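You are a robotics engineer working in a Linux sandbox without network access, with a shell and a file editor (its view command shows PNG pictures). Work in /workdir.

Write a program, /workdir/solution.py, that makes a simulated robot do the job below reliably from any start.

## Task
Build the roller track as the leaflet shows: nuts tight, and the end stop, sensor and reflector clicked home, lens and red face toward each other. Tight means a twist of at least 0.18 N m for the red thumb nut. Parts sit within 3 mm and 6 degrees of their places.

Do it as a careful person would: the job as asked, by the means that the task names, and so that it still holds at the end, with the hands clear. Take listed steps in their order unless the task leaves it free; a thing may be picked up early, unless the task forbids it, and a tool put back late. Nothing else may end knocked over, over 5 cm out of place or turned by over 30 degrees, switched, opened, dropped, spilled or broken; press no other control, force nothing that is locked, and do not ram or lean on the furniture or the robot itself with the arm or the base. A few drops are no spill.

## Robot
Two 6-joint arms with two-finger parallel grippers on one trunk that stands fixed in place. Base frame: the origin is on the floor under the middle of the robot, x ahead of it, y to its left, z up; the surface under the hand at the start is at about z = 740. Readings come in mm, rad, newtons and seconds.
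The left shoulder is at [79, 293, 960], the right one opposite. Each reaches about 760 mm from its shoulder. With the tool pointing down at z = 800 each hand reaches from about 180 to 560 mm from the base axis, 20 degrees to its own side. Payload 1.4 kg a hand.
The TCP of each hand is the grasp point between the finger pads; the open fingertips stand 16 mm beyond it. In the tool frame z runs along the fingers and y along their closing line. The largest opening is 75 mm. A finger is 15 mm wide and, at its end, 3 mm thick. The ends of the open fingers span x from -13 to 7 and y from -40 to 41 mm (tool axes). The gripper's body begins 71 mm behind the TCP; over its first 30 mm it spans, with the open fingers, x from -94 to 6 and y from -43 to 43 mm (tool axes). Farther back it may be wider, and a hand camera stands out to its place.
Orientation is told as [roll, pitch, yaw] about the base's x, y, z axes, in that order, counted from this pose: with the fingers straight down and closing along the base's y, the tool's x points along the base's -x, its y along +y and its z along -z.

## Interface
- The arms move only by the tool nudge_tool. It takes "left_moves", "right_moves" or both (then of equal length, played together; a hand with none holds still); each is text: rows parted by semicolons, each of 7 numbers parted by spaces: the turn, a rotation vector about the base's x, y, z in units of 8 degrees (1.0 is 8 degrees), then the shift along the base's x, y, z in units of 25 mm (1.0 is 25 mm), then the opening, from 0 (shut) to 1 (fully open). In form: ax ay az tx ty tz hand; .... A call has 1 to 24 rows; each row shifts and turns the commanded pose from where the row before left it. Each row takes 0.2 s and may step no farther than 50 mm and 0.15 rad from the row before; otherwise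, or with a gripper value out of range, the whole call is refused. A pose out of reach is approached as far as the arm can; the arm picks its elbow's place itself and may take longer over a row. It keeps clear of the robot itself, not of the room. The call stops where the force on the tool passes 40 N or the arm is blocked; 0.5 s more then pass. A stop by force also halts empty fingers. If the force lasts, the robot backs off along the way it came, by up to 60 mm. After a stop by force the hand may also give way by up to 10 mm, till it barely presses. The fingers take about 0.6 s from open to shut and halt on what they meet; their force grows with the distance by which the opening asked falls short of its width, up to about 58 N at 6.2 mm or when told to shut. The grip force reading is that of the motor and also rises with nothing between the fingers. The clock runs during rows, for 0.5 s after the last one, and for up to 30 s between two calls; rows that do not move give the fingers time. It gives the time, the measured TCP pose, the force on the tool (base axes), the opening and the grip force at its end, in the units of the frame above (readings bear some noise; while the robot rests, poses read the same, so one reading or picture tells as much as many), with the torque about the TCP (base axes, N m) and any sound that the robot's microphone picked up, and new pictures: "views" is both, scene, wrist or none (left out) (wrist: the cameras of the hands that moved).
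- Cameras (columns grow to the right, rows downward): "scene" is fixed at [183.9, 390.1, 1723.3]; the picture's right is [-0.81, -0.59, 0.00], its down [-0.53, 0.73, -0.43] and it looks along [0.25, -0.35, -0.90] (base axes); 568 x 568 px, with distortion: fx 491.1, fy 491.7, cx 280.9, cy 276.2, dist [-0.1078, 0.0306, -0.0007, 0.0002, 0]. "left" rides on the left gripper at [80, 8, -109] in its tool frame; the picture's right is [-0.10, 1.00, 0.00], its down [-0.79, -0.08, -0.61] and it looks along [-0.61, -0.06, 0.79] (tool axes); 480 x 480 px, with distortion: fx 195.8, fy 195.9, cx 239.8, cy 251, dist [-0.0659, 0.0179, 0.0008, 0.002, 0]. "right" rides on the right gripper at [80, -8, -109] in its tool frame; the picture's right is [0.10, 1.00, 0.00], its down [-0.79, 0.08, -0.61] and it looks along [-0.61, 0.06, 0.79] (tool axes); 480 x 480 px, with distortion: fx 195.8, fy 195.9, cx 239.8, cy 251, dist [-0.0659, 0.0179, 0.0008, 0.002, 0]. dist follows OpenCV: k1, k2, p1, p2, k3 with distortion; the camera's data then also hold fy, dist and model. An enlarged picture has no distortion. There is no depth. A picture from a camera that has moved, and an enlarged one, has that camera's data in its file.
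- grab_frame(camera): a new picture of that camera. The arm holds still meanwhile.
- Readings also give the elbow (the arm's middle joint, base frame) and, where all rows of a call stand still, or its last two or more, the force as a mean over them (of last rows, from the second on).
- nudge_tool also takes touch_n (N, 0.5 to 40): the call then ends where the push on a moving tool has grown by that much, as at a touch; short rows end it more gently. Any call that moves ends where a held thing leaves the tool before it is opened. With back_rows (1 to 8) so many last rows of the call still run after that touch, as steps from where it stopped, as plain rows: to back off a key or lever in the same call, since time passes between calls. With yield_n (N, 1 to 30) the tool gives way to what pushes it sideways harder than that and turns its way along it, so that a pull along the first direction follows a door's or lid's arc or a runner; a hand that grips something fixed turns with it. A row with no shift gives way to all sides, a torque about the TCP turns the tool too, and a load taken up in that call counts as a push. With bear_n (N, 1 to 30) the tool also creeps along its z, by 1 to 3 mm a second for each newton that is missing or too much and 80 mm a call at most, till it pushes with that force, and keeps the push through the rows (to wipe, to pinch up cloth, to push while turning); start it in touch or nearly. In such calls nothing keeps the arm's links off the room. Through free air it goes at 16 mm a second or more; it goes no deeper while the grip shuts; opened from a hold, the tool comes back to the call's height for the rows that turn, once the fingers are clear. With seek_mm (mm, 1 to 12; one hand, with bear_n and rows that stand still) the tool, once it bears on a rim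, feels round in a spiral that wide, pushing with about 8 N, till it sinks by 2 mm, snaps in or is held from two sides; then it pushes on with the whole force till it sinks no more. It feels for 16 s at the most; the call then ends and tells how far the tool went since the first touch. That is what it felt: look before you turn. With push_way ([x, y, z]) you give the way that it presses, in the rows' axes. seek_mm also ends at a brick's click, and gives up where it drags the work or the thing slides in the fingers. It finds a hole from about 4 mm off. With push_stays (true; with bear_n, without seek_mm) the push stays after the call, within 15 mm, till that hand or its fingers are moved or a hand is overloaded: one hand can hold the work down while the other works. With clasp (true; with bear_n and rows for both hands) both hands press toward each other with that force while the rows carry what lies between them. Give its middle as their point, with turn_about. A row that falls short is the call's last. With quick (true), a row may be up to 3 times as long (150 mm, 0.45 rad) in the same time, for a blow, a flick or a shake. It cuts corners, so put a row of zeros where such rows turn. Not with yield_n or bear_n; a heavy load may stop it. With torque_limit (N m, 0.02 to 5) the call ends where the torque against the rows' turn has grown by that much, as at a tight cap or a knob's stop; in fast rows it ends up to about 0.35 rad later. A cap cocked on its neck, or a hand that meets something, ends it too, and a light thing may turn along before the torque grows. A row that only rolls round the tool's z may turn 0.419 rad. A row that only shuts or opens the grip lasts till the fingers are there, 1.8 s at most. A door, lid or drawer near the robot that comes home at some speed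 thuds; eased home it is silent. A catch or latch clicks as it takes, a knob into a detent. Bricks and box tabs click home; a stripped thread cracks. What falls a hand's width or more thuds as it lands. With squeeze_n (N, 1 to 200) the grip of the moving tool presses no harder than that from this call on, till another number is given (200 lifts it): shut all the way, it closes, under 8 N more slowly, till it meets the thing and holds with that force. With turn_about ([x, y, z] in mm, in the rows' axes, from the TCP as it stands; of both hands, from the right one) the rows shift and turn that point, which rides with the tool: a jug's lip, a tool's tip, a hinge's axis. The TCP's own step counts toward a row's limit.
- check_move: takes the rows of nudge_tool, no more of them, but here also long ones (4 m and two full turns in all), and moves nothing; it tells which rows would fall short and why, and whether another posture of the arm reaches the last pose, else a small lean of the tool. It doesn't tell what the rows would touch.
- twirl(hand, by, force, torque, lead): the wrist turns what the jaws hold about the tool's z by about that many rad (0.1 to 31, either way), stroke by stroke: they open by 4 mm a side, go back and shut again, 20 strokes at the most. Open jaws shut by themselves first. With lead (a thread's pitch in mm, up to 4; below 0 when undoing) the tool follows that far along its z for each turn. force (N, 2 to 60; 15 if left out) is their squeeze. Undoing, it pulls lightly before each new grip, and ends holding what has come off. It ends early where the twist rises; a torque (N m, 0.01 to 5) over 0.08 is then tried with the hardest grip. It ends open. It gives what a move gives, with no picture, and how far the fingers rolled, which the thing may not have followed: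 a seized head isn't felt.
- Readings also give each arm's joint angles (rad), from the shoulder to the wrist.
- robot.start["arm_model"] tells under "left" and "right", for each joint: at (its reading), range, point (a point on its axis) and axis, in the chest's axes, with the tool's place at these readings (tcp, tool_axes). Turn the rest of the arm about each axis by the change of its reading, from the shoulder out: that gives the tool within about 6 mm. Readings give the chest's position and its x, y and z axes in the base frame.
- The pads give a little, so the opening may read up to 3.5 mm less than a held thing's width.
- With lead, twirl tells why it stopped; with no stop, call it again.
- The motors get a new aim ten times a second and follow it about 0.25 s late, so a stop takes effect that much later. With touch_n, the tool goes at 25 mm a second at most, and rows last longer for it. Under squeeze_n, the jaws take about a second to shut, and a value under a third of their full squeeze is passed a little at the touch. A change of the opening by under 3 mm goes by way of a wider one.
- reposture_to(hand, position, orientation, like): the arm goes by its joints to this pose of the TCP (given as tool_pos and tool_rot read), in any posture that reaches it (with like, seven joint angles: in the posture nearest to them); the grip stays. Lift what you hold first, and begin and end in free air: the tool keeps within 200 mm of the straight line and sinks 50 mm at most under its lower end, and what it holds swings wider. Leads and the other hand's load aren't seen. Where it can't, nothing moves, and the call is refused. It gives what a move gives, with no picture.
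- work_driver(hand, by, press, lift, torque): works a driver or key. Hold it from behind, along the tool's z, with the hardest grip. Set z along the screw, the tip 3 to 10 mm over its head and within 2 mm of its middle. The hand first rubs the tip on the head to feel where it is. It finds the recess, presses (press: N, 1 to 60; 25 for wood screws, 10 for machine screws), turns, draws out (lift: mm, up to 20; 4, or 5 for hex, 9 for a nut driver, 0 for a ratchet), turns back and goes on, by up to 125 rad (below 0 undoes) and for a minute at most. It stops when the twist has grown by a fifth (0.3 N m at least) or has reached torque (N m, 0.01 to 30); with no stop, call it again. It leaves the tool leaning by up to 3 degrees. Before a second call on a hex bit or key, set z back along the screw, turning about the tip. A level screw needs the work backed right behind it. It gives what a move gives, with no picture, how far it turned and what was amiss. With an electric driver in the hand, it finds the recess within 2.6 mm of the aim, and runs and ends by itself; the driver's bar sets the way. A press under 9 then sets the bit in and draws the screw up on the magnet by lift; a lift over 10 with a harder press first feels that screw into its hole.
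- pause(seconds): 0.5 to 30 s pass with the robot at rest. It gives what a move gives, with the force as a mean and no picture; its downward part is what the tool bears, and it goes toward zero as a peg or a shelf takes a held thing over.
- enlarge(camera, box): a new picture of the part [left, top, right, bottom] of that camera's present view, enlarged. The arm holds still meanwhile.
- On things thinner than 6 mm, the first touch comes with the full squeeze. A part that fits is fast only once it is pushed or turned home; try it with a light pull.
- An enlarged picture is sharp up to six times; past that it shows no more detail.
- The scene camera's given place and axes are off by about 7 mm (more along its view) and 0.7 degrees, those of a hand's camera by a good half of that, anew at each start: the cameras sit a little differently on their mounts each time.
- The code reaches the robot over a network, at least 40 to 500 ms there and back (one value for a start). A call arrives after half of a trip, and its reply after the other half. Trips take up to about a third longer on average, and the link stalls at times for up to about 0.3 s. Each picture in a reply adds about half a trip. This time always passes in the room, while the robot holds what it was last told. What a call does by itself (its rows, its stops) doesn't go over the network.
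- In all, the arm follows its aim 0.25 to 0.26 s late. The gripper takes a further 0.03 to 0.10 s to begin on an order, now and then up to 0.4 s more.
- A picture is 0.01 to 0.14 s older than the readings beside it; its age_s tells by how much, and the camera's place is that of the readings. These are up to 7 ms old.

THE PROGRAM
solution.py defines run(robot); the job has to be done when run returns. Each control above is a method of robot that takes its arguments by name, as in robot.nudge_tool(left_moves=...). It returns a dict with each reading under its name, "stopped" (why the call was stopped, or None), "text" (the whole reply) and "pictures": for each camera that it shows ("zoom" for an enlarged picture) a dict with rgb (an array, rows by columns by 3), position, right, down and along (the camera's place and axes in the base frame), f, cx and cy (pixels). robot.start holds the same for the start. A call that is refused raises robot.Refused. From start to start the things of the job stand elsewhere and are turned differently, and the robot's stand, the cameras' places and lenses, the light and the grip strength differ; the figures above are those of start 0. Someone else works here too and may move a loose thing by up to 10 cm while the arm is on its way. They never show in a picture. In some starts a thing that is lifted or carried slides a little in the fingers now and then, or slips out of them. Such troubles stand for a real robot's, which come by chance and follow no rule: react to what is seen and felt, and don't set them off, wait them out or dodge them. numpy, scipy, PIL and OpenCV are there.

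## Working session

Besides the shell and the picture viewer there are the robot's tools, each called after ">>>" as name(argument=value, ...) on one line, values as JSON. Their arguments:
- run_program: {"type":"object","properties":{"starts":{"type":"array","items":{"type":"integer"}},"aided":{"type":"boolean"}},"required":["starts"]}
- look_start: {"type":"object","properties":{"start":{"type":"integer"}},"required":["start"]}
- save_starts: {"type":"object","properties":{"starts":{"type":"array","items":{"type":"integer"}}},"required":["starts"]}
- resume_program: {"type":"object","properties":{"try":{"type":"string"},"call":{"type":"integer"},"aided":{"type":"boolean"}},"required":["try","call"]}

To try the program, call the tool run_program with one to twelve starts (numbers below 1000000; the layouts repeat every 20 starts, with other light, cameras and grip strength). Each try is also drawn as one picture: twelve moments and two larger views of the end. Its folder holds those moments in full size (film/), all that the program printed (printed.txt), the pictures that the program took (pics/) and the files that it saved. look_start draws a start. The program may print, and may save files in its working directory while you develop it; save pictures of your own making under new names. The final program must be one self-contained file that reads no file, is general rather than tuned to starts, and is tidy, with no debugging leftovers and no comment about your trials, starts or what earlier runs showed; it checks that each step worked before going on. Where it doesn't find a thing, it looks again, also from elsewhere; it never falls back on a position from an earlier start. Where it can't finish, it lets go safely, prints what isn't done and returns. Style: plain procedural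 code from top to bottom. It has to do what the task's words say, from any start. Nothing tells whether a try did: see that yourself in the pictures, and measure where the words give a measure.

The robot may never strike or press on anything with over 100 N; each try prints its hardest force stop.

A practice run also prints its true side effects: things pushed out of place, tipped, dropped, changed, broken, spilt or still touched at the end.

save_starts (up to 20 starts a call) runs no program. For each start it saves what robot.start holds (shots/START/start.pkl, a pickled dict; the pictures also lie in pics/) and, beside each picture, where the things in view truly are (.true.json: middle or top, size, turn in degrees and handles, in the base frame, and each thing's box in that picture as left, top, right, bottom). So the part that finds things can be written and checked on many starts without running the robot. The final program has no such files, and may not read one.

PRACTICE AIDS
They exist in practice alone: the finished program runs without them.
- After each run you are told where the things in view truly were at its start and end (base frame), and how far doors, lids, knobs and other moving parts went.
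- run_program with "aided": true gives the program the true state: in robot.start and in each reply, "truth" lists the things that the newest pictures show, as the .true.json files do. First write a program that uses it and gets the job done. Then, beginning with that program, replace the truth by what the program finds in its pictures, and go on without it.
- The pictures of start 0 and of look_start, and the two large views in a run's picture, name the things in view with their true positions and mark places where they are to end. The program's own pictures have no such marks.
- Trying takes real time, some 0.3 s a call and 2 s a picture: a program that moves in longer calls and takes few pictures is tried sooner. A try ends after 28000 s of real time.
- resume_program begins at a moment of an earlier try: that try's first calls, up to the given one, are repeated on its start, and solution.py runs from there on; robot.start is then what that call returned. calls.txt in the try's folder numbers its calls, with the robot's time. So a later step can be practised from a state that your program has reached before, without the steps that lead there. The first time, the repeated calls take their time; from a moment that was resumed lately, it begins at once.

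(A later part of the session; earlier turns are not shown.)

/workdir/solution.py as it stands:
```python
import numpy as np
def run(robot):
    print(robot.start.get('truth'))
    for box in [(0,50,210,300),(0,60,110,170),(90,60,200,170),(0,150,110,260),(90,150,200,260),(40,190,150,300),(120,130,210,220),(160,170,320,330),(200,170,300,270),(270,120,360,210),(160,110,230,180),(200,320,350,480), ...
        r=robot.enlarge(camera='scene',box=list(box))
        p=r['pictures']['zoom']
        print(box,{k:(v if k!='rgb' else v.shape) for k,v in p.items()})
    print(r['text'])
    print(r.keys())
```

>>> run_program(starts=[3], aided=true)

```text
start 3: the program ran to its end; ended at 4 s after 13 calls; force stops 0; side effects: none; picture: runs/002_start3/film.png
truly, at the start (base frame, mm): notched rail middle [620.0, 411.0, 757.0], turned -80.0 degrees; guide strip middle [614.0, -284.0, 746.0], turned -85.0 degrees; notched rail middle [732.0, 413.0, 757.0], turned -91.0 degrees; guide strip middle [689.0, -302.0, 746.0], turned -84.0 degrees; steel roller middle [470.0, 443.0, 760.0], turned -101.0 degrees; steel roller middle [483.0, 514.0, 760.0], turned -101.0 degrees; steel roller middle [444.0, 302.0, 760.0], turned -101.0 degrees; steel roller middle [463.0, 408.0, 760.0], turned -101.0 degrees; orange roller middle [450.0, 337.0, 760.0], turned -101.0 degrees; steel roller middle [457.0, 373.0, 760.0], turned -101.0 degrees; orange roller middle [477.0, 478.0, 760.0], turned -101.0 degrees; red thumb nut middle [405.0, -258.0, 747.0], turned 15.0 degrees; red thumb nut middle [417.0, -99.0, 747.0], turned -89.0 degrees; red thumb nut middle [549.0, -430.0, 747.0], turned 40.0 degrees; red thumb nut middle [543.0, -221.0, 747.0], turned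 -170.0 degrees; end stop middle [475.0, -305.0, 776.0], turned -90.0 degrees
truly, at the end (base frame, mm): notched rail middle [620.0, 411.0, 757.0], turned -80.0 degrees; guide strip middle [614.0, -284.0, 746.0], turned -85.0 degrees; notched rail middle [732.0, 413.0, 757.0], turned -91.0 degrees; guide strip middle [689.0, -302.0, 746.0], turned -84.0 degrees; steel roller middle [470.0, 443.0, 760.0], turned -101.0 degrees; steel roller middle [483.0, 514.0, 760.0], turned -101.0 degrees; steel roller middle [444.0, 302.0, 760.0], turned -101.0 degrees; steel roller middle [463.0, 408.0, 760.0], turned -101.0 degrees; orange roller middle [450.0, 337.0, 760.0], turned -101.0 degrees; steel roller middle [457.0, 373.0, 760.0], turned -101.0 degrees; orange roller middle [477.0, 478.0, 760.0], turned -101.0 degrees; red thumb nut middle [405.0, -258.0, 747.0], turned 15.0 degrees; red thumb nut middle [417.0, -99.0, 747.0], turned -89.0 degrees; red thumb nut middle [549.0, -430.0, 747.0], turned 40.0 degrees; red thumb nut middle [543.0, -221.0, 747.0], turned -170.0 degrees; end stop middle [475.0, -305.0, 776.0], turned -90.0 degrees
33 ]), 'along': array([ 0.1239, -0.7224, -0.6802]), 'f': 2783.4, 'cx': 974.3, 'cy': 646.1, 'age_s': 0.092, 'rgb': (568, 568, 3)}
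(40, 190, 150, 300) {'position': array([ 385. ,  908.3, 1480.7]), 'right': array([-0.9856, -0.1691,  0.    ]), 'down': array([-0.115 ,  0.6704, -0.733 ]), 'along': array([ 0.1239, -0.7224, -0.6802]), 'f': 2751.5, 'cx': 1220.8, 'cy': 441.5, 'age_s': 0.053, 'rgb': (568, 568, 3)}
(120, 130, 210, 220) {'position': array([ 385. ,  908.3, 1480.7]), 'right': array([-0.9856, -0.1691,  0.    ]), 'down': array([-0.115 ,  0.6704, -0.733 ]), 'along': array([ 0.1239, -0.7224, -0.6802]), 'f': 3412.1, 'cx': 1004.9, 'cy': 912.3, 'age_s': 0.077, 'rgb': (568, 568, 3)}
(160, 170, 320, 330) {'position': array([ 385. ,  908.3, 1480.7]), 'right': array([-0.9856, -0.1691,  0.    ]), 'down': array([-0.115 ,  0.6704, -0.733 ]), 'along': array([ 0.1239, -0.7224, -0.6802]), 'f': 1956.6, 'cx': 429.6, 'cy': 377.0, 'age_s': 0.091, 'rgb': (568, 568, 3)}
(200, 170, 300, 270) {'position': array([ 385. ,  908.3, 1480.7]), 'right': array([-0.9856, -0.1691,  0.    ]), 'down': array([-0.115 ,  0.6704, -0.733 ]), 'along': array([ 0.1239, -0.7224, -0.6802]), 'f': 3139.2, 'cx': 459.7, 'cy': 603.0, 'age_s': 0.058, 'rgb': (568, 568, 3)}
(270, 120, 360, 210) {'position': array([ 385. ,  908.3, 1480.7]), 'right': array([-0.9856, -0.1691,  0.    ]), 'down': array([-0.115 ,  0.6704, -0.733 ]), 'along': array([ 0.1239, -0.7224, -0.6802]), 'f': 3454.5, 'cx': 69.8, 'cy': 979.9, 'age_s': 0.072, 'rgb': (568, 568, 3)}
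(160, 110, 230, 180) {'position': array([ 385. ,  908.3, 1480.7]), 'right': array([-0.9856, -0.1691,  0.    ]), 'down': array([-0.115 ,  0.6704, -0.733 ]), 'along': array([ 0.1239, -0.7224, -0.6802]), 'f': 4391.7, 'cx': 971.1, 'cy': 1330.8, 'age_s': 0.106, 'rgb': (568, 568, 3)}
(200, 320, 350, 480) {'position': array([ 385. ,  908.3, 1480.7]), 'right': array([-0.9856, -0.1691,  0.    ]), 'down': array([-0.115 ,  0.6704, -0.733 ]), 'along': array([ 0.1239, -0.7224, -0.6802]), 'f': 1930.5, 'cx': 304.9, 'cy': -152.3, 'age_s': 0.066, 'rgb': (568, 568, 3)}
(60, 290, 210, 470) {'position': array([ 385. ,  908.3, 1480.7]), 'right': array([-0.9856, -0.1691,  0.    ]), 'down': array([-0.115 ,  0.6704, -0.733 ]), 'along': array([ 0.1239, -0.7224, -0.6802]), 'f': 1697.2, 'cx': 740.5, 'cy': -42.3, 'age_s': 0.09, 'rgb': (568, 568, 3)}
3.06 times; it has an f, cx and cy of its own
dict_keys(['stopped', 'text', '3.06 times; it has an f, cx and cy of its own', 'truth', 'pictures'])
```

```bash
cd /workdir; ls runs/002_start3 runs/002_start3/pics; cat runs/002_start3/calls.txt; python3 -c "
from PIL import Image
import glob
f=sorted(glob.glob('runs/002_start3/pics/*zoom.png'))
print(f)
im=Image.new('RGB',(1704,1136))
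for i in range(6): im.paste(Image.open(f[1+i]),((i%3)*568,(i//3)*568))
im.save('tmp/a.png')
im=Image.new('RGB',(1704,1136))
for i in range(6): im.paste(Image.open(f[7+i]),((i%3)*568,(i//3)*568))
im.save('tmp/b.png')
"
```

```text
runs/002_start3:
calls.txt
film
film.png
pics
printed.txt
solution.py

runs/002_start3/pics:
000_left.json
000_left.png
000_right.json
000_right.png
000_scene.json
000_scene.png
001_zoom.json
001_zoom.png
002_zoom.json
002_zoom.png
003_zoom.json
003_zoom.png
004_zoom.json
004_zoom.png
005_zoom.json
005_zoom.png
006_zoom.json
006_zoom.png
007_zoom.json
007_zoom.png
008_zoom.json
008_zoom.png
009_zoom.json
009_zoom.png
010_zoom.json
010_zoom.png
011_zoom.json
011_zoom.png
012_zoom.json
012_zoom.png
013_zoom.json
013_zoom.png
1 0.1 s enlarge
2 0.4 s enlarge
3 0.7 s enlarge
4 1.0 s enlarge
5 1.3 s enlarge
6 1.7 s enlarge
7 2.0 s enlarge
8 2.2 s enlarge
9 2.5 s enlarge
10 2.8 s enlarge
11 3.1 s enlarge
12 3.5 s enlarge
13 3.8 s enlarge
['runs/002_start3/pics/001_zoom.png', 'runs/002_start3/pics/002_zoom.png', 'runs/002_start3/pics/003_zoom.png', 'runs/002_start3/pics/004_zoom.png', 'runs/002_start3/pics/005_zoom.png', 'runs/002_start3/pics/006_zoom.png', 'runs/002_start3/pics/007_zoom.png', 'runs/002_start3/pics/008_zoom.png', 'runs/002_start3/pics/009_zoom.png', 'runs/002_start3/pics/010_zoom.png', 'runs/002_start3/pics/011_zoom.png', 'runs/002_start3/pics/012_zoom.png', 'runs/002_start3/pics/013_zoom.png']
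```

View /workdir/tmp/a.png

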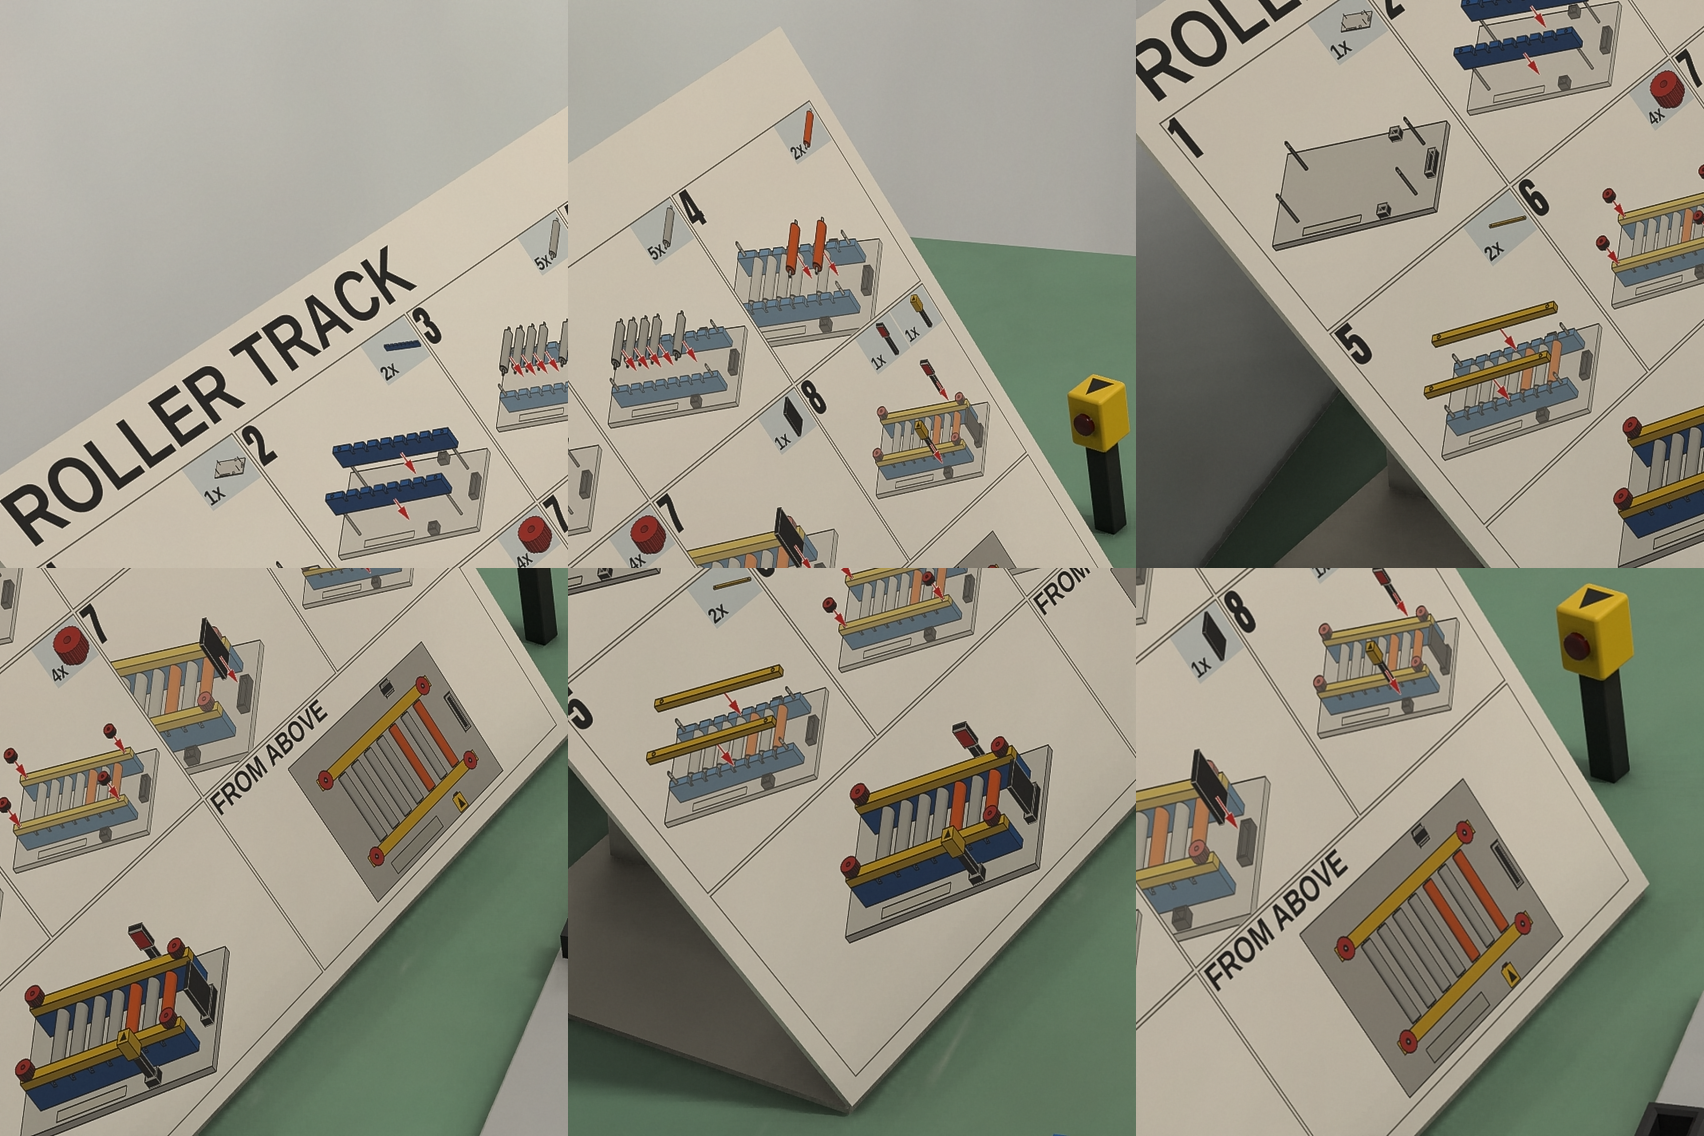

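View /workdir/tmp/b.png

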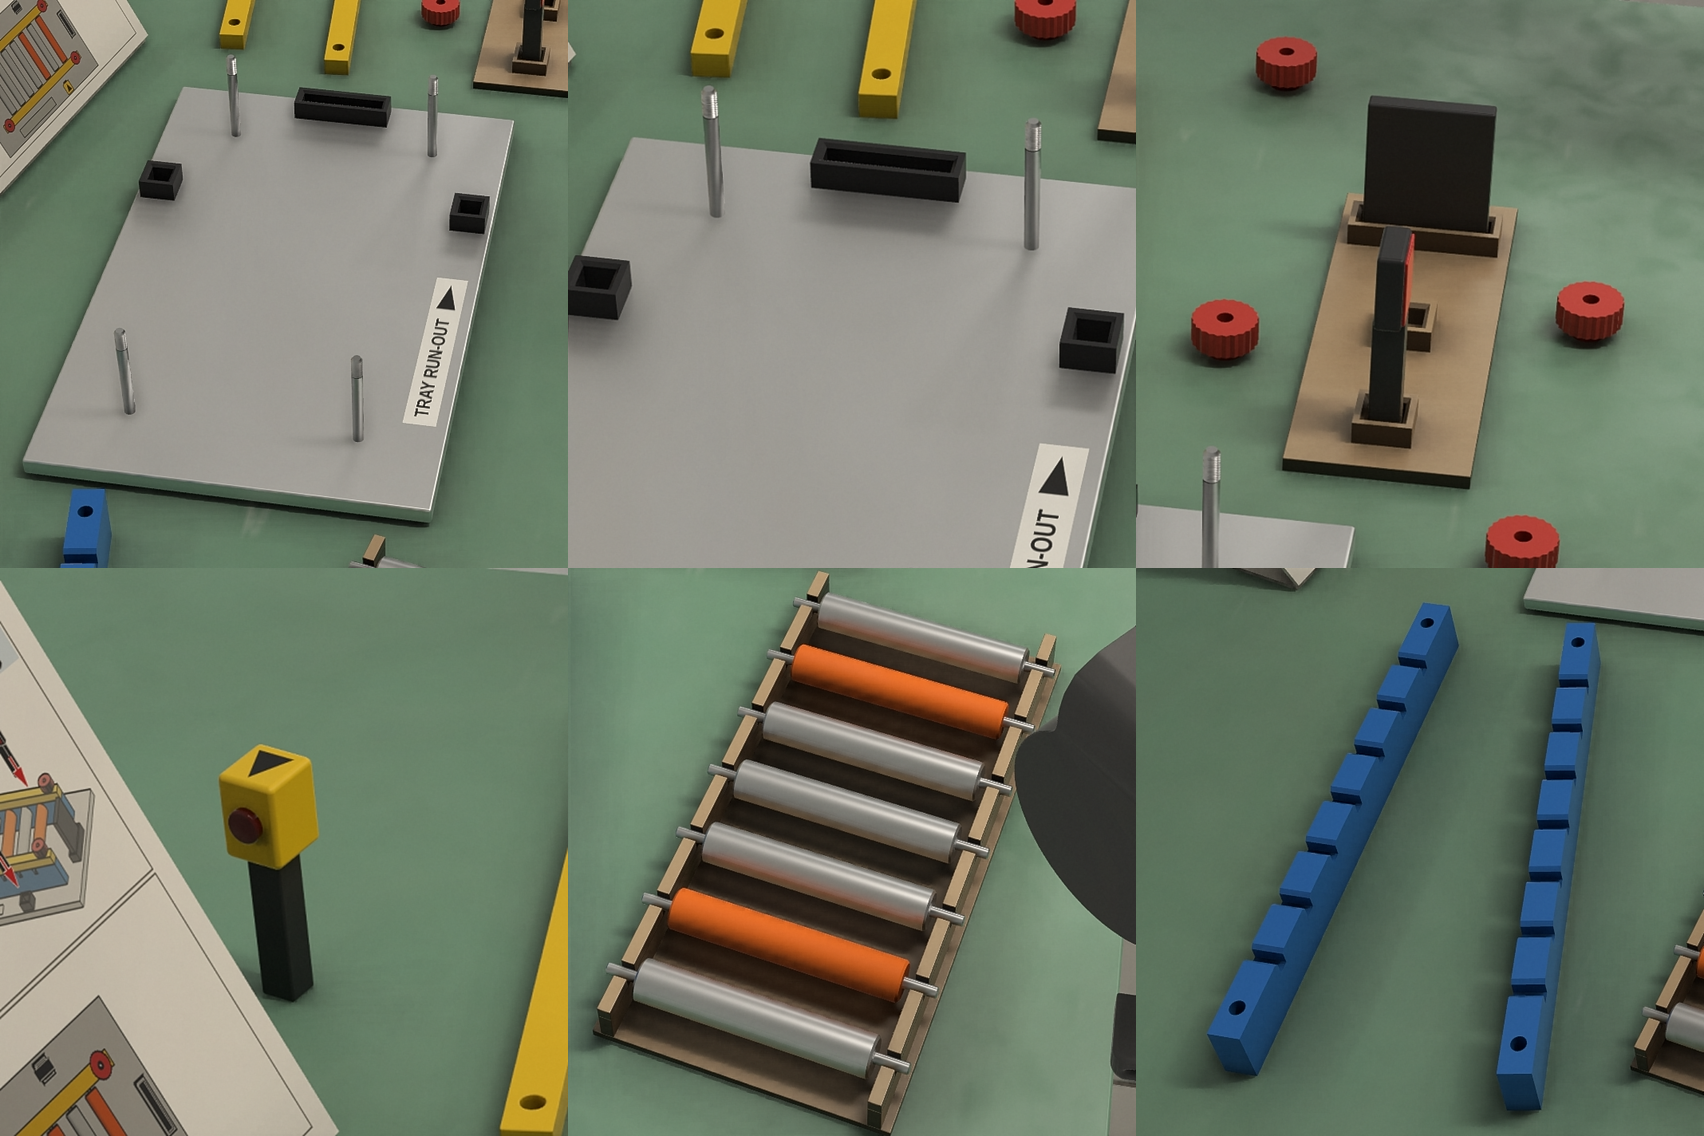

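```bash
mkdir -p /workdir/dev; cd /workdir; cat > dev/kin0.py <<'E'
import numpy as np, pickle
from scipy.spatial.transform import Rotation as Rot
def fk_model(m,q):
    R=np.array(m['tool_axes']).T; p=np.array(m['tcp'])
    pts=[np.array(x,float) for x in m['point']]
    for i in range(6,-1,-1):
        a=np.array(m['axis'][i])
        if not a.any(): continue
        r=Rot.from_rotvec(a/np.linalg.norm(a)*(q[i]-m['at'][i])).as_matrix()
        c=np.array(m['point'][i])
        p=c+r@(p-c); R=r@R
        for j in range(i+1,7): pts[j]=c+r@(pts[j]-c)
    return p,R,pts
if __name__=='__main__':
    np.set_printoptions(precision=2,suppress=True)
    for s in [0,3,7,12]:
        d=pickle.load(open(f'shots/{s}/start.pkl','rb'))
        for h in ['left','right']:
            m=d['arm_model'][h]
            p,R,pts=fk_model(m,[0,0,0,np.pi/2,0,np.pi/2,0])
            print(s,h,p,R.round(3).tolist(),np.array(pts).round(1).tolist())
            print('   ',d['pictures'][h]['f'],d['pictures'][h]['cx'],d['pictures'][h]['cy'],d['pictures'][h]['dist'])
            Rt=Rot.from_euler('xyz',d[h+'_tool_rot']).as_matrix()@np.diag([-1,1,-1])
            c=d['pictures'][h]
            print('   cam in tool',Rt.T@(c['position']-np.array(d[h+'_tool_pos'])),Rt.T@c['right'],Rt.T@c['along'])
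E
python3 dev/kin0.py
python3 - <<'E'
import json,numpy as np
def ray(f,u,v,z):
    c=json.load(open(f)); d=np.array(c['right'])*(u-c['cx'])/c['f']+np.array(c['down'])*(v-c['cy'])/c['f']+np.array(c['along'])
    p=np.array(c['position']); return (p+d*(z-p[2])/d[2]).round(1)
f='/workdir/runs/002_start3/pics/008_zoom.json'
for n,u,v in [('c1',183,87),('c2',514,121),('c3',430,511),('c4',23,461),('s1',235,135),('s2',432,155),('s3',358,440),('s4',129,413)]:
    print(n,ray(f,u,v,750))
f='/workdir/runs/002_start3/pics/011_zoom.json'
print('sensor',ray(f,288,424,740))
E
```

```text
0 left [565.3  300.02 279.91] [[0.0, 0.0, 1.0], [0.0, 1.0, -0.0], [-1.0, 0.0, -0.0]] [[60.0, 300.0, -40.9], [80.0, 300.0, 0.0], [80.0, 300.0, 0.0], [80.0, 300.0, 264.0], [325.1, 300.0, 324.0], [399.0, 300.0, 363.4], [434.4, 300.0, 324.0]]
    195.8 239.8 251.0 [-0.07  0.02  0.    0.    0.  ]
   cam in tool [  79.29    8.43 -110.27] [-0.1  1.  -0. ] [-0.61 -0.06  0.79]
0 right [ 565.32 -300.01  280.  ] [[0.0, 0.0, 1.0], [-0.0, 1.0, -0.0], [-1.0, -0.0, 0.0]] [[60.0, -300.0, -40.9], [80.0, -299.9, 0.0], [80.0, -299.9, 0.0], [80.0, -299.9, 264.0], [325.0, -299.9, 324.0], [399.0, -300.1, 363.5], [434.3, -300.0, 324.0]]
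    195.8 239.8 251.0 [-0.07  0.02  0.    0.    0.  ]
   cam in tool [  79.73   -7.27 -109.3 ] [ 0.1  1.  -0. ] [-0.61  0.06  0.79]
3 left [565.15 300.05 280.06] [[0.0, -0.0, 1.0], [-0.0, 1.0, 0.0], [-1.0, -0.0, 0.0]] [[60.0, 300.0, -40.9], [80.0, 300.0, 0.0], [80.0, 300.0, 0.0], [80.0, 300.0, 264.0], [324.9, 300.0, 324.0], [398.9, 300.0, 363.5], [434.2, 300.1, 324.0]]
    195.8 239.8 251.0 [-0.07  0.02  0.    0.    0.  ]
   cam in tool [  81.07    8.37 -110.39] [-0.1  1.  -0. ] [-0.61 -0.06  0.79]
3 right [ 565.31 -299.96  279.94] [[-0.0, -0.0, 1.0], [0.0, 1.0, 0.0], [-1.0, 0.0, -0.0]] [[60.0, -300.0, -40.9], [80.0, -300.0, 0.0], [80.0, -300.0, 0.0], [80.0, -299.9, 264.0], [325.0, -300.0, 324.0], [398.9, -300.0, 363.4], [434.3, -300.0, 324.0]]
    195.8 239.8 251.0 [-0.07  0.02  0.    0.    0.  ]
   cam in tool [  80.69   -7.47 -109.39] [ 0.1  1.  -0. ] [-0.61  0.06  0.79]
7 left [565.29 300.   279.89] [[-0.0, 0.0, 1.0], [0.0, 1.0, -0.0], [-1.0, -0.0, -0.0]] [[60.0, 300.0, -40.9], [80.0, 300.0, -0.0], [80.0, 300.0, -0.0], [80.1, 300.0, 264.0], [325.0, 300.0, 323.9], [399.0, 299.9, 363.4], [434.3, 300.0, 323.9]]
    195.8 239.8 251.0 [-0.07  0.02  0.    0.    0.  ]
   cam in tool [  80.91    7.42 -110.71] [-0.1  1.   0. ] [-0.61 -0.06  0.79]
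7 right [ 565.34 -299.97  279.96] [[-0.0, -0.0, 1.0], [0.0, 1.0, 0.0], [-1.0, -0.0, -0.0]] [[60.0, -300.0, -40.9], [80.0, -300.0, 0.0], [80.0, -300.0, 0.0], [80.0, -300.0, 264.0], [325.0, -300.0, 324.0], [399.1, -299.9, 363.5], [434.3, -300.0, 324.0]]
    195.8 239.8 251.0 [-0.07  0.02  0.    0.    0.  ]
   cam in tool [  80.96   -7.99 -109.25] [0.1 1.  0. ] [-0.61  0.06  0.79]
12 left [565.32 300.08 279.98] [[0.0, -0.0, 1.0], [-0.0, 1.0, 0.0], [-1.0, -0.0, 0.0]] [[60.0, 300.0, -40.9], [80.0, 300.0, 0.0], [80.0, 300.0, 0.0], [80.0, 299.9, 264.0], [325.0, 300.0, 324.0], [399.0, 300.0, 363.5], [434.3, 300.0, 324.0]]
    195.8 239.8 251.0 [-0.07  0.02  0.    0.    0.  ]
   cam in tool [  80.19    8.49 -110.3 ] [-0.1  1.   0. ] [-0.61 -0.06  0.79]
12 right [ 565.3  -300.03  280.1 ] [[0.0, 0.0, 1.0], [0.0, 1.0, -0.0], [-1.0, -0.0, 0.0]] [[60.0, -300.0, -40.9], [80.0, -300.0, 0.0], [80.0, -300.0, 0.0], [80.0, -300.0, 264.0], [325.0, -300.0, 324.1], [399.0, -300.0, 363.5], [434.3, -300.0, 324.0]]
    195.8 239.8 251.0 [-0.07  0.02  0.    0.    0.  ]
   cam in tool [  79.94   -7.52 -108.97] [0.1 1.  0. ] [-0.61  0.06  0.79]
c1 [ 724. -115.  750.]
c2 [ 505.6 -113.9  750. ]
c3 [500.9 231.5 750. ]
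c4 [717.4 232.2 750. ]
s1 [677.7 -69.  750. ]
s2 [551.1 -69.2 750. ]
s3 [547.2 187.1 750. ]
s4 [672.8 187.7 750. ]
sensor [ 806.5 -260.5  740. ]
```

```bash
cd /workdir; cat > dev/x0.py <<'E'
import numpy as np, cv2, pickle
from scipy.spatial.transform import Rotation as Rot
np.set_printoptions(precision=2,suppress=True,linewidth=200)
DOWN=np.diag([-1.,1,-1])
def rv(v): return Rot.from_rotvec(v).as_matrix()
def Rz(a): return rv([0,0,np.radians(a)])
def Ry(a): return rv([0,np.radians(a),0])
def Rx(a): return rv([np.radians(a),0,0])
def pose(r,h): return np.array(r[h+'_tool_pos']),Rot.from_euler('xyz',r[h+'_tool_rot']).as_matrix()@DOWN
def project(c,P):
    P=np.atleast_2d(P)-c['position']
    x=P@c['right']/(P@c['along']); y=P@c['down']/(P@c['along'])
    if 'dist' in c:
        k1,k2,p1,p2,k3=c['dist']; r2=x*x+y*y; g=1+k1*r2+k2*r2*r2
        x,y=x*g+2*p1*x*y+p2*(r2+2*x*x),y*g+p1*(r2+2*y*y)+2*p2*x*y
    return np.c_[c['f']*x+c['cx'],c.get('fy',c['f'])*y+c['cy']]
class X:
    def __init__(s,robot):
        s.robot=robot; s.r=robot.start; s.cmd={h:pose(s.r,h) for h in ('left','right')}; s.open={'left':1,'right':1}
        s.scene=robot.start.get('pictures',{}).get('scene') or robot.grab_frame(camera='scene')['pictures']['scene']
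    def rows(s,h,p,R,o,step=30,still=0,turn=0.12):
        p0,R0=s.cmd[h]; w=Rot.from_matrix(R@R0.T).as_rotvec(); d=np.array(p)-p0
        n=int(max(1,np.ceil(np.linalg.norm(d)/step),np.ceil(np.linalg.norm(w)/turn)))
        row=' '.join('%.4f'%v for v in [*np.degrees(w)/8/n,*d/25/n,o])
        return [row]*n+['0 0 0 0 0 0 %.4f'%o]*still
    def go(s,h,p=None,R=None,o=None,step=30,still=0,tag='',turn=0.12,**k):
        p=s.cmd[h][0] if p is None else np.array(p,float); R=s.cmd[h][1] if R is None else R; o=s.open[h] if o is None else o
        rows=s.rows(h,p,R,o,step,still,turn); s.open[h]=o
        for i in range(0,len(rows),24):
            s.r=s.robot.nudge_tool(**{h+'_moves':';'.join(rows[i:i+24])},**k)
            if s.r['stopped']: break
        s.cmd[h]=(p,R); pm,Rm=pose(s.r,h)
        print(tag,'t=%.1f'%s.r['time_s'],h[0],'cmd',p,'err',pm-p,'rot',np.degrees(Rot.from_matrix(Rm@R.T).as_rotvec()),'F',s.r[h+'_wrist_force'],'T',s.r[h+'_wrist_torque'],'w',s.r[h+'_gripper_width'],s.r[h+'_grip_force'],'q',np.array(s.r[h+'_joint angles']),s.r['stopped'] or '',[k for k in s.r if k not in s.robot.start and k not in('pictures',)])
        if s.r['stopped']: s.cmd[h]=(pm,Rm)
        return s.r
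    def zoom(s,P,size,cam='scene',c=None):
        c=c or s.scene
        u,v=project(c,np.array(P,float))[0]; d=(np.array(P)-c['position'])@c['along']; h=size/2*c['f']/d
        W=c['rgb'].shape[0]; u=np.clip(u,h,W-h); v=np.clip(v,h,W-h)
        return s.robot.enlarge(camera=cam,box=[int(u-h),int(v-h),int(u+h),int(v+h)])['pictures']['zoom']
E
cat > dev/e1.py <<'E'
def run(robot):
    x=X(robot)
    r=x.go('left',[400,400,900],DOWN)
    print(r['text'])
    x.go('left',still=3)
    x.go('left',still=3)
    for i in range(6): x.go('left',x.cmd['left'][0]+[1,0,0])
    for i in range(6): x.go('left',x.cmd['left'][0]+[-1,0,0])
    for i in range(6): x.go('left',x.cmd['left'][0]+[0,1,0])
    for i in range(6): x.go('left',x.cmd['left'][0]+[0,-1,0])
    for i in range(6): x.go('left',x.cmd['left'][0]+[0,0,1])
    for i in range(6): x.go('left',x.cmd['left'][0]+[0,0,-1])
    x.go('left',[450,300,900],DOWN,views='both')
    x.zoom([450,300,960],260)
    x.go('left',[450,300,900],Rz(90)@DOWN,views='both')
    x.zoom([450,300,960],260)
    x.go('left',[600,200,850],Rz(-10)@Ry(-40)@DOWN,o=0,views='both')
    x.zoom([560,200,880],260)
    print(robot.check_move(left_moves='0 0 0 4 0 0 0;0 0 0 2 0 0 0')['text'])
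    x.go('left',[620,130,830],Rz(-15)@Ry(-40)@DOWN,views='both')
    x.go('left',[620,187,830],Rz(-15)@Ry(-40)@DOWN)
    x.go('left',[610,187,830],Rz(-15)@Ry(-40)@DOWN)
    x.zoom([612,100,760],380)
E
cat dev/x0.py dev/e1.py > solution.py
```

```text
(no output)
```

>>> run_program(starts=[3])

```text
start 3: the program ran to its end; ended at 53 s after 50 calls; force stops 0; side effects: none; picture: runs/003_start3/film.png
truly, at the start (base frame, mm): notched rail middle [620.0, 411.0, 757.0], turned -80.0 degrees; guide strip middle [614.0, -284.0, 746.0], turned -85.0 degrees; notched rail middle [732.0, 413.0, 757.0], turned -91.0 degrees; guide strip middle [689.0, -302.0, 746.0], turned -84.0 degrees; steel roller middle [470.0, 443.0, 760.0], turned -101.0 degrees; steel roller middle [483.0, 514.0, 760.0], turned -101.0 degrees; steel roller middle [444.0, 302.0, 760.0], turned -101.0 degrees; steel roller middle [463.0, 408.0, 760.0], turned -101.0 degrees; orange roller middle [450.0, 337.0, 760.0], turned -101.0 degrees; steel roller middle [457.0, 373.0, 760.0], turned -101.0 degrees; orange roller middle [477.0, 478.0, 760.0], turned -101.0 degrees; red thumb nut middle [405.0, -258.0, 747.0], turned 15.0 degrees; red thumb nut middle [417.0, -99.0, 747.0], turned -89.0 degrees; red thumb nut middle [549.0, -430.0, 747.0], turned 40.0 degrees; red thumb nut middle [543.0, -221.0, 747.0], turned -170.0 degrees; end stop middle [475.0, -305.0, 776.0], turned -90.0 degrees
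truly, at the end (base frame, mm): notched rail middle [620.0, 411.0, 757.0], turned -80.0 degrees; guide strip middle [614.0, -284.0, 746.0], turned -85.0 degrees; notched rail middle [732.0, 413.0, 757.0], turned -91.0 degrees; guide strip middle [689.0, -302.0, 746.0], turned -84.0 degrees; steel roller middle [470.0, 443.0, 760.0], turned -101.0 degrees; steel roller middle [483.0, 514.0, 760.0], turned -101.0 degrees; steel roller middle [444.0, 302.0, 760.0], turned -101.0 degrees; steel roller middle [463.0, 408.0, 760.0], turned -101.0 degrees; orange roller middle [450.0, 337.0, 760.0], turned -101.0 degrees; steel roller middle [457.0, 373.0, 760.0], turned -101.0 degrees; orange roller middle [477.0, 478.0, 760.0], turned -101.0 degrees; red thumb nut middle [405.0, -258.0, 747.0], turned 15.0 degrees; red thumb nut middle [417.0, -99.0, 747.0], turned -89.0 degrees; red thumb nut middle [549.0, -430.0, 747.0], turned 40.0 degrees; end stop middle [475.0, -305.0, 776.0], turned -90.0 degrees; yellow sensor middle [771.0, -244.0, 779.0], turned -18.0 degrees
ints allow a turn about the tool's z of"]
 t=35.9 l cmd [400. 400. 903.] err [-1.4  0.7 -3.2] rot [-0.29  0.52 -0.29] F [2.7, 1.7, 0.5] T [-0.04, 0.03, -0.04] w 75.0 0.1 q [-0.26  0.52  0.    1.49  1.14  1.57 -0.26]  ["left joints allow a turn about the tool's z of"]
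 t=36.9 l cmd [400. 400. 902.] err [-1.4  0.7 -2.1] rot [-0.29  0.57 -0.29] F [1.5, 0.1, -0.7] T [0.0, 0.0, 0.01] w 75.0 0.1 q [-0.26  0.52  0.    1.49  1.14  1.57 -0.26]  ["left joints allow a turn about the tool's z of"]
 t=37.8 l cmd [400. 400. 901.] err [-1.4  1.1 -1.3] rot [-0.29  0.52 -0.17] F [1.5, 1.2, 0.3] T [-0.02, 0.02, 0.0] w 75.0 0.0 q [-0.26  0.52  0.    1.49  1.14  1.57 -0.26]  ["left joints allow a turn about the tool's z of"]
 t=38.7 l cmd [400. 400. 900.] err [-1.2  0.7 -0.3] rot [-0.29  0.52 -0.29] F [-0.1, 0.2, -0.6] T [0.01, 0.0, 0.02] w 75.0 0.0 q [-0.26  0.52  0.    1.49  1.14  1.57 -0.26]  ["left joints allow a turn about the tool's z of"]
 t=40.2 l cmd [450. 300. 900.] err [-0.3  0.4  1.5] rot [-0.4  -0.52 -0.17] F [-6.9, 0.2, -0.7] T [-0.01, -0.07, -0.05] w 75.0 0.0 q [-0.    0.65  0.    1.26  1.22  1.56 -0.01]  ["left joints allow a turn about the tool's z of"]
 t=44.2 l cmd [450. 300. 900.] err [-0.2 -1.4 -2.3] rot [-0.17  0.69 -0.79] F [5.5, 0.2, 0.4] T [-0.01, 0.08, -0.03] w 75.0 0.1 q [-0.11  0.51  0.    1.51  1.13  1.57  1.45]  ["left joints allow a turn about the tool's z of"]
 t=48.6 l cmd [600. 200. 850.] err [-3.8  5.8  2.1] rot [0.36 0.82 0.67] F [-7.7, 0.6, -0.9] T [-0.02, 0.04, 0.04] w 0.0 41.2 q [0.18 0.71 0.   1.48 0.27 1.58 0.01]  ["left joints allow a turn about the tool's z of"]
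left hand would fall short: row 2 (row 2: the arm is stretched; short by 53.0 mm and 0.0 rad; no clear posture reaches the last pose from here; it does with the tool turned by [-0.087, -0.524, 0.0] rad about the base axes)
 t=50.6 l cmd [620. 130. 830.] err [-0.3  4.1  5. ] rot [-0.17 -0.48 -0.05] F [-9.0, 3.2, 0.1] T [-0.07, -0.09, 0.03] w 0.0 41.2 q [0.29 0.88 0.   1.27 0.29 1.59 0.02]  ["left joints allow a turn about the tool's z of"]
 t=52.0 l cmd [620. 187. 830.] err [-4.9  0.8 -9.4] rot [0.68 1.67 0.17] F [9.6, -2.3, -1.5] T [0.0, 0.13, 0.05] w 0.0 40.7 q [ 0.19  0.85  0.    1.35  0.27  1.53 -0.05]  ["left joints allow a turn about the tool's z of"]
 t=52.8 l cmd [610. 187. 830.] err [-2.1  2.6 -5. ] rot [0.61 1.09 0.24] F [8.2, -2.1, -1.4] T [0.02, 0.1, -0.03] w 0.0 41.1 q [ 0.19  0.81  0.    1.41  0.24  1.53 -0.05]  ["left joints allow a turn about the tool's z of"]
```

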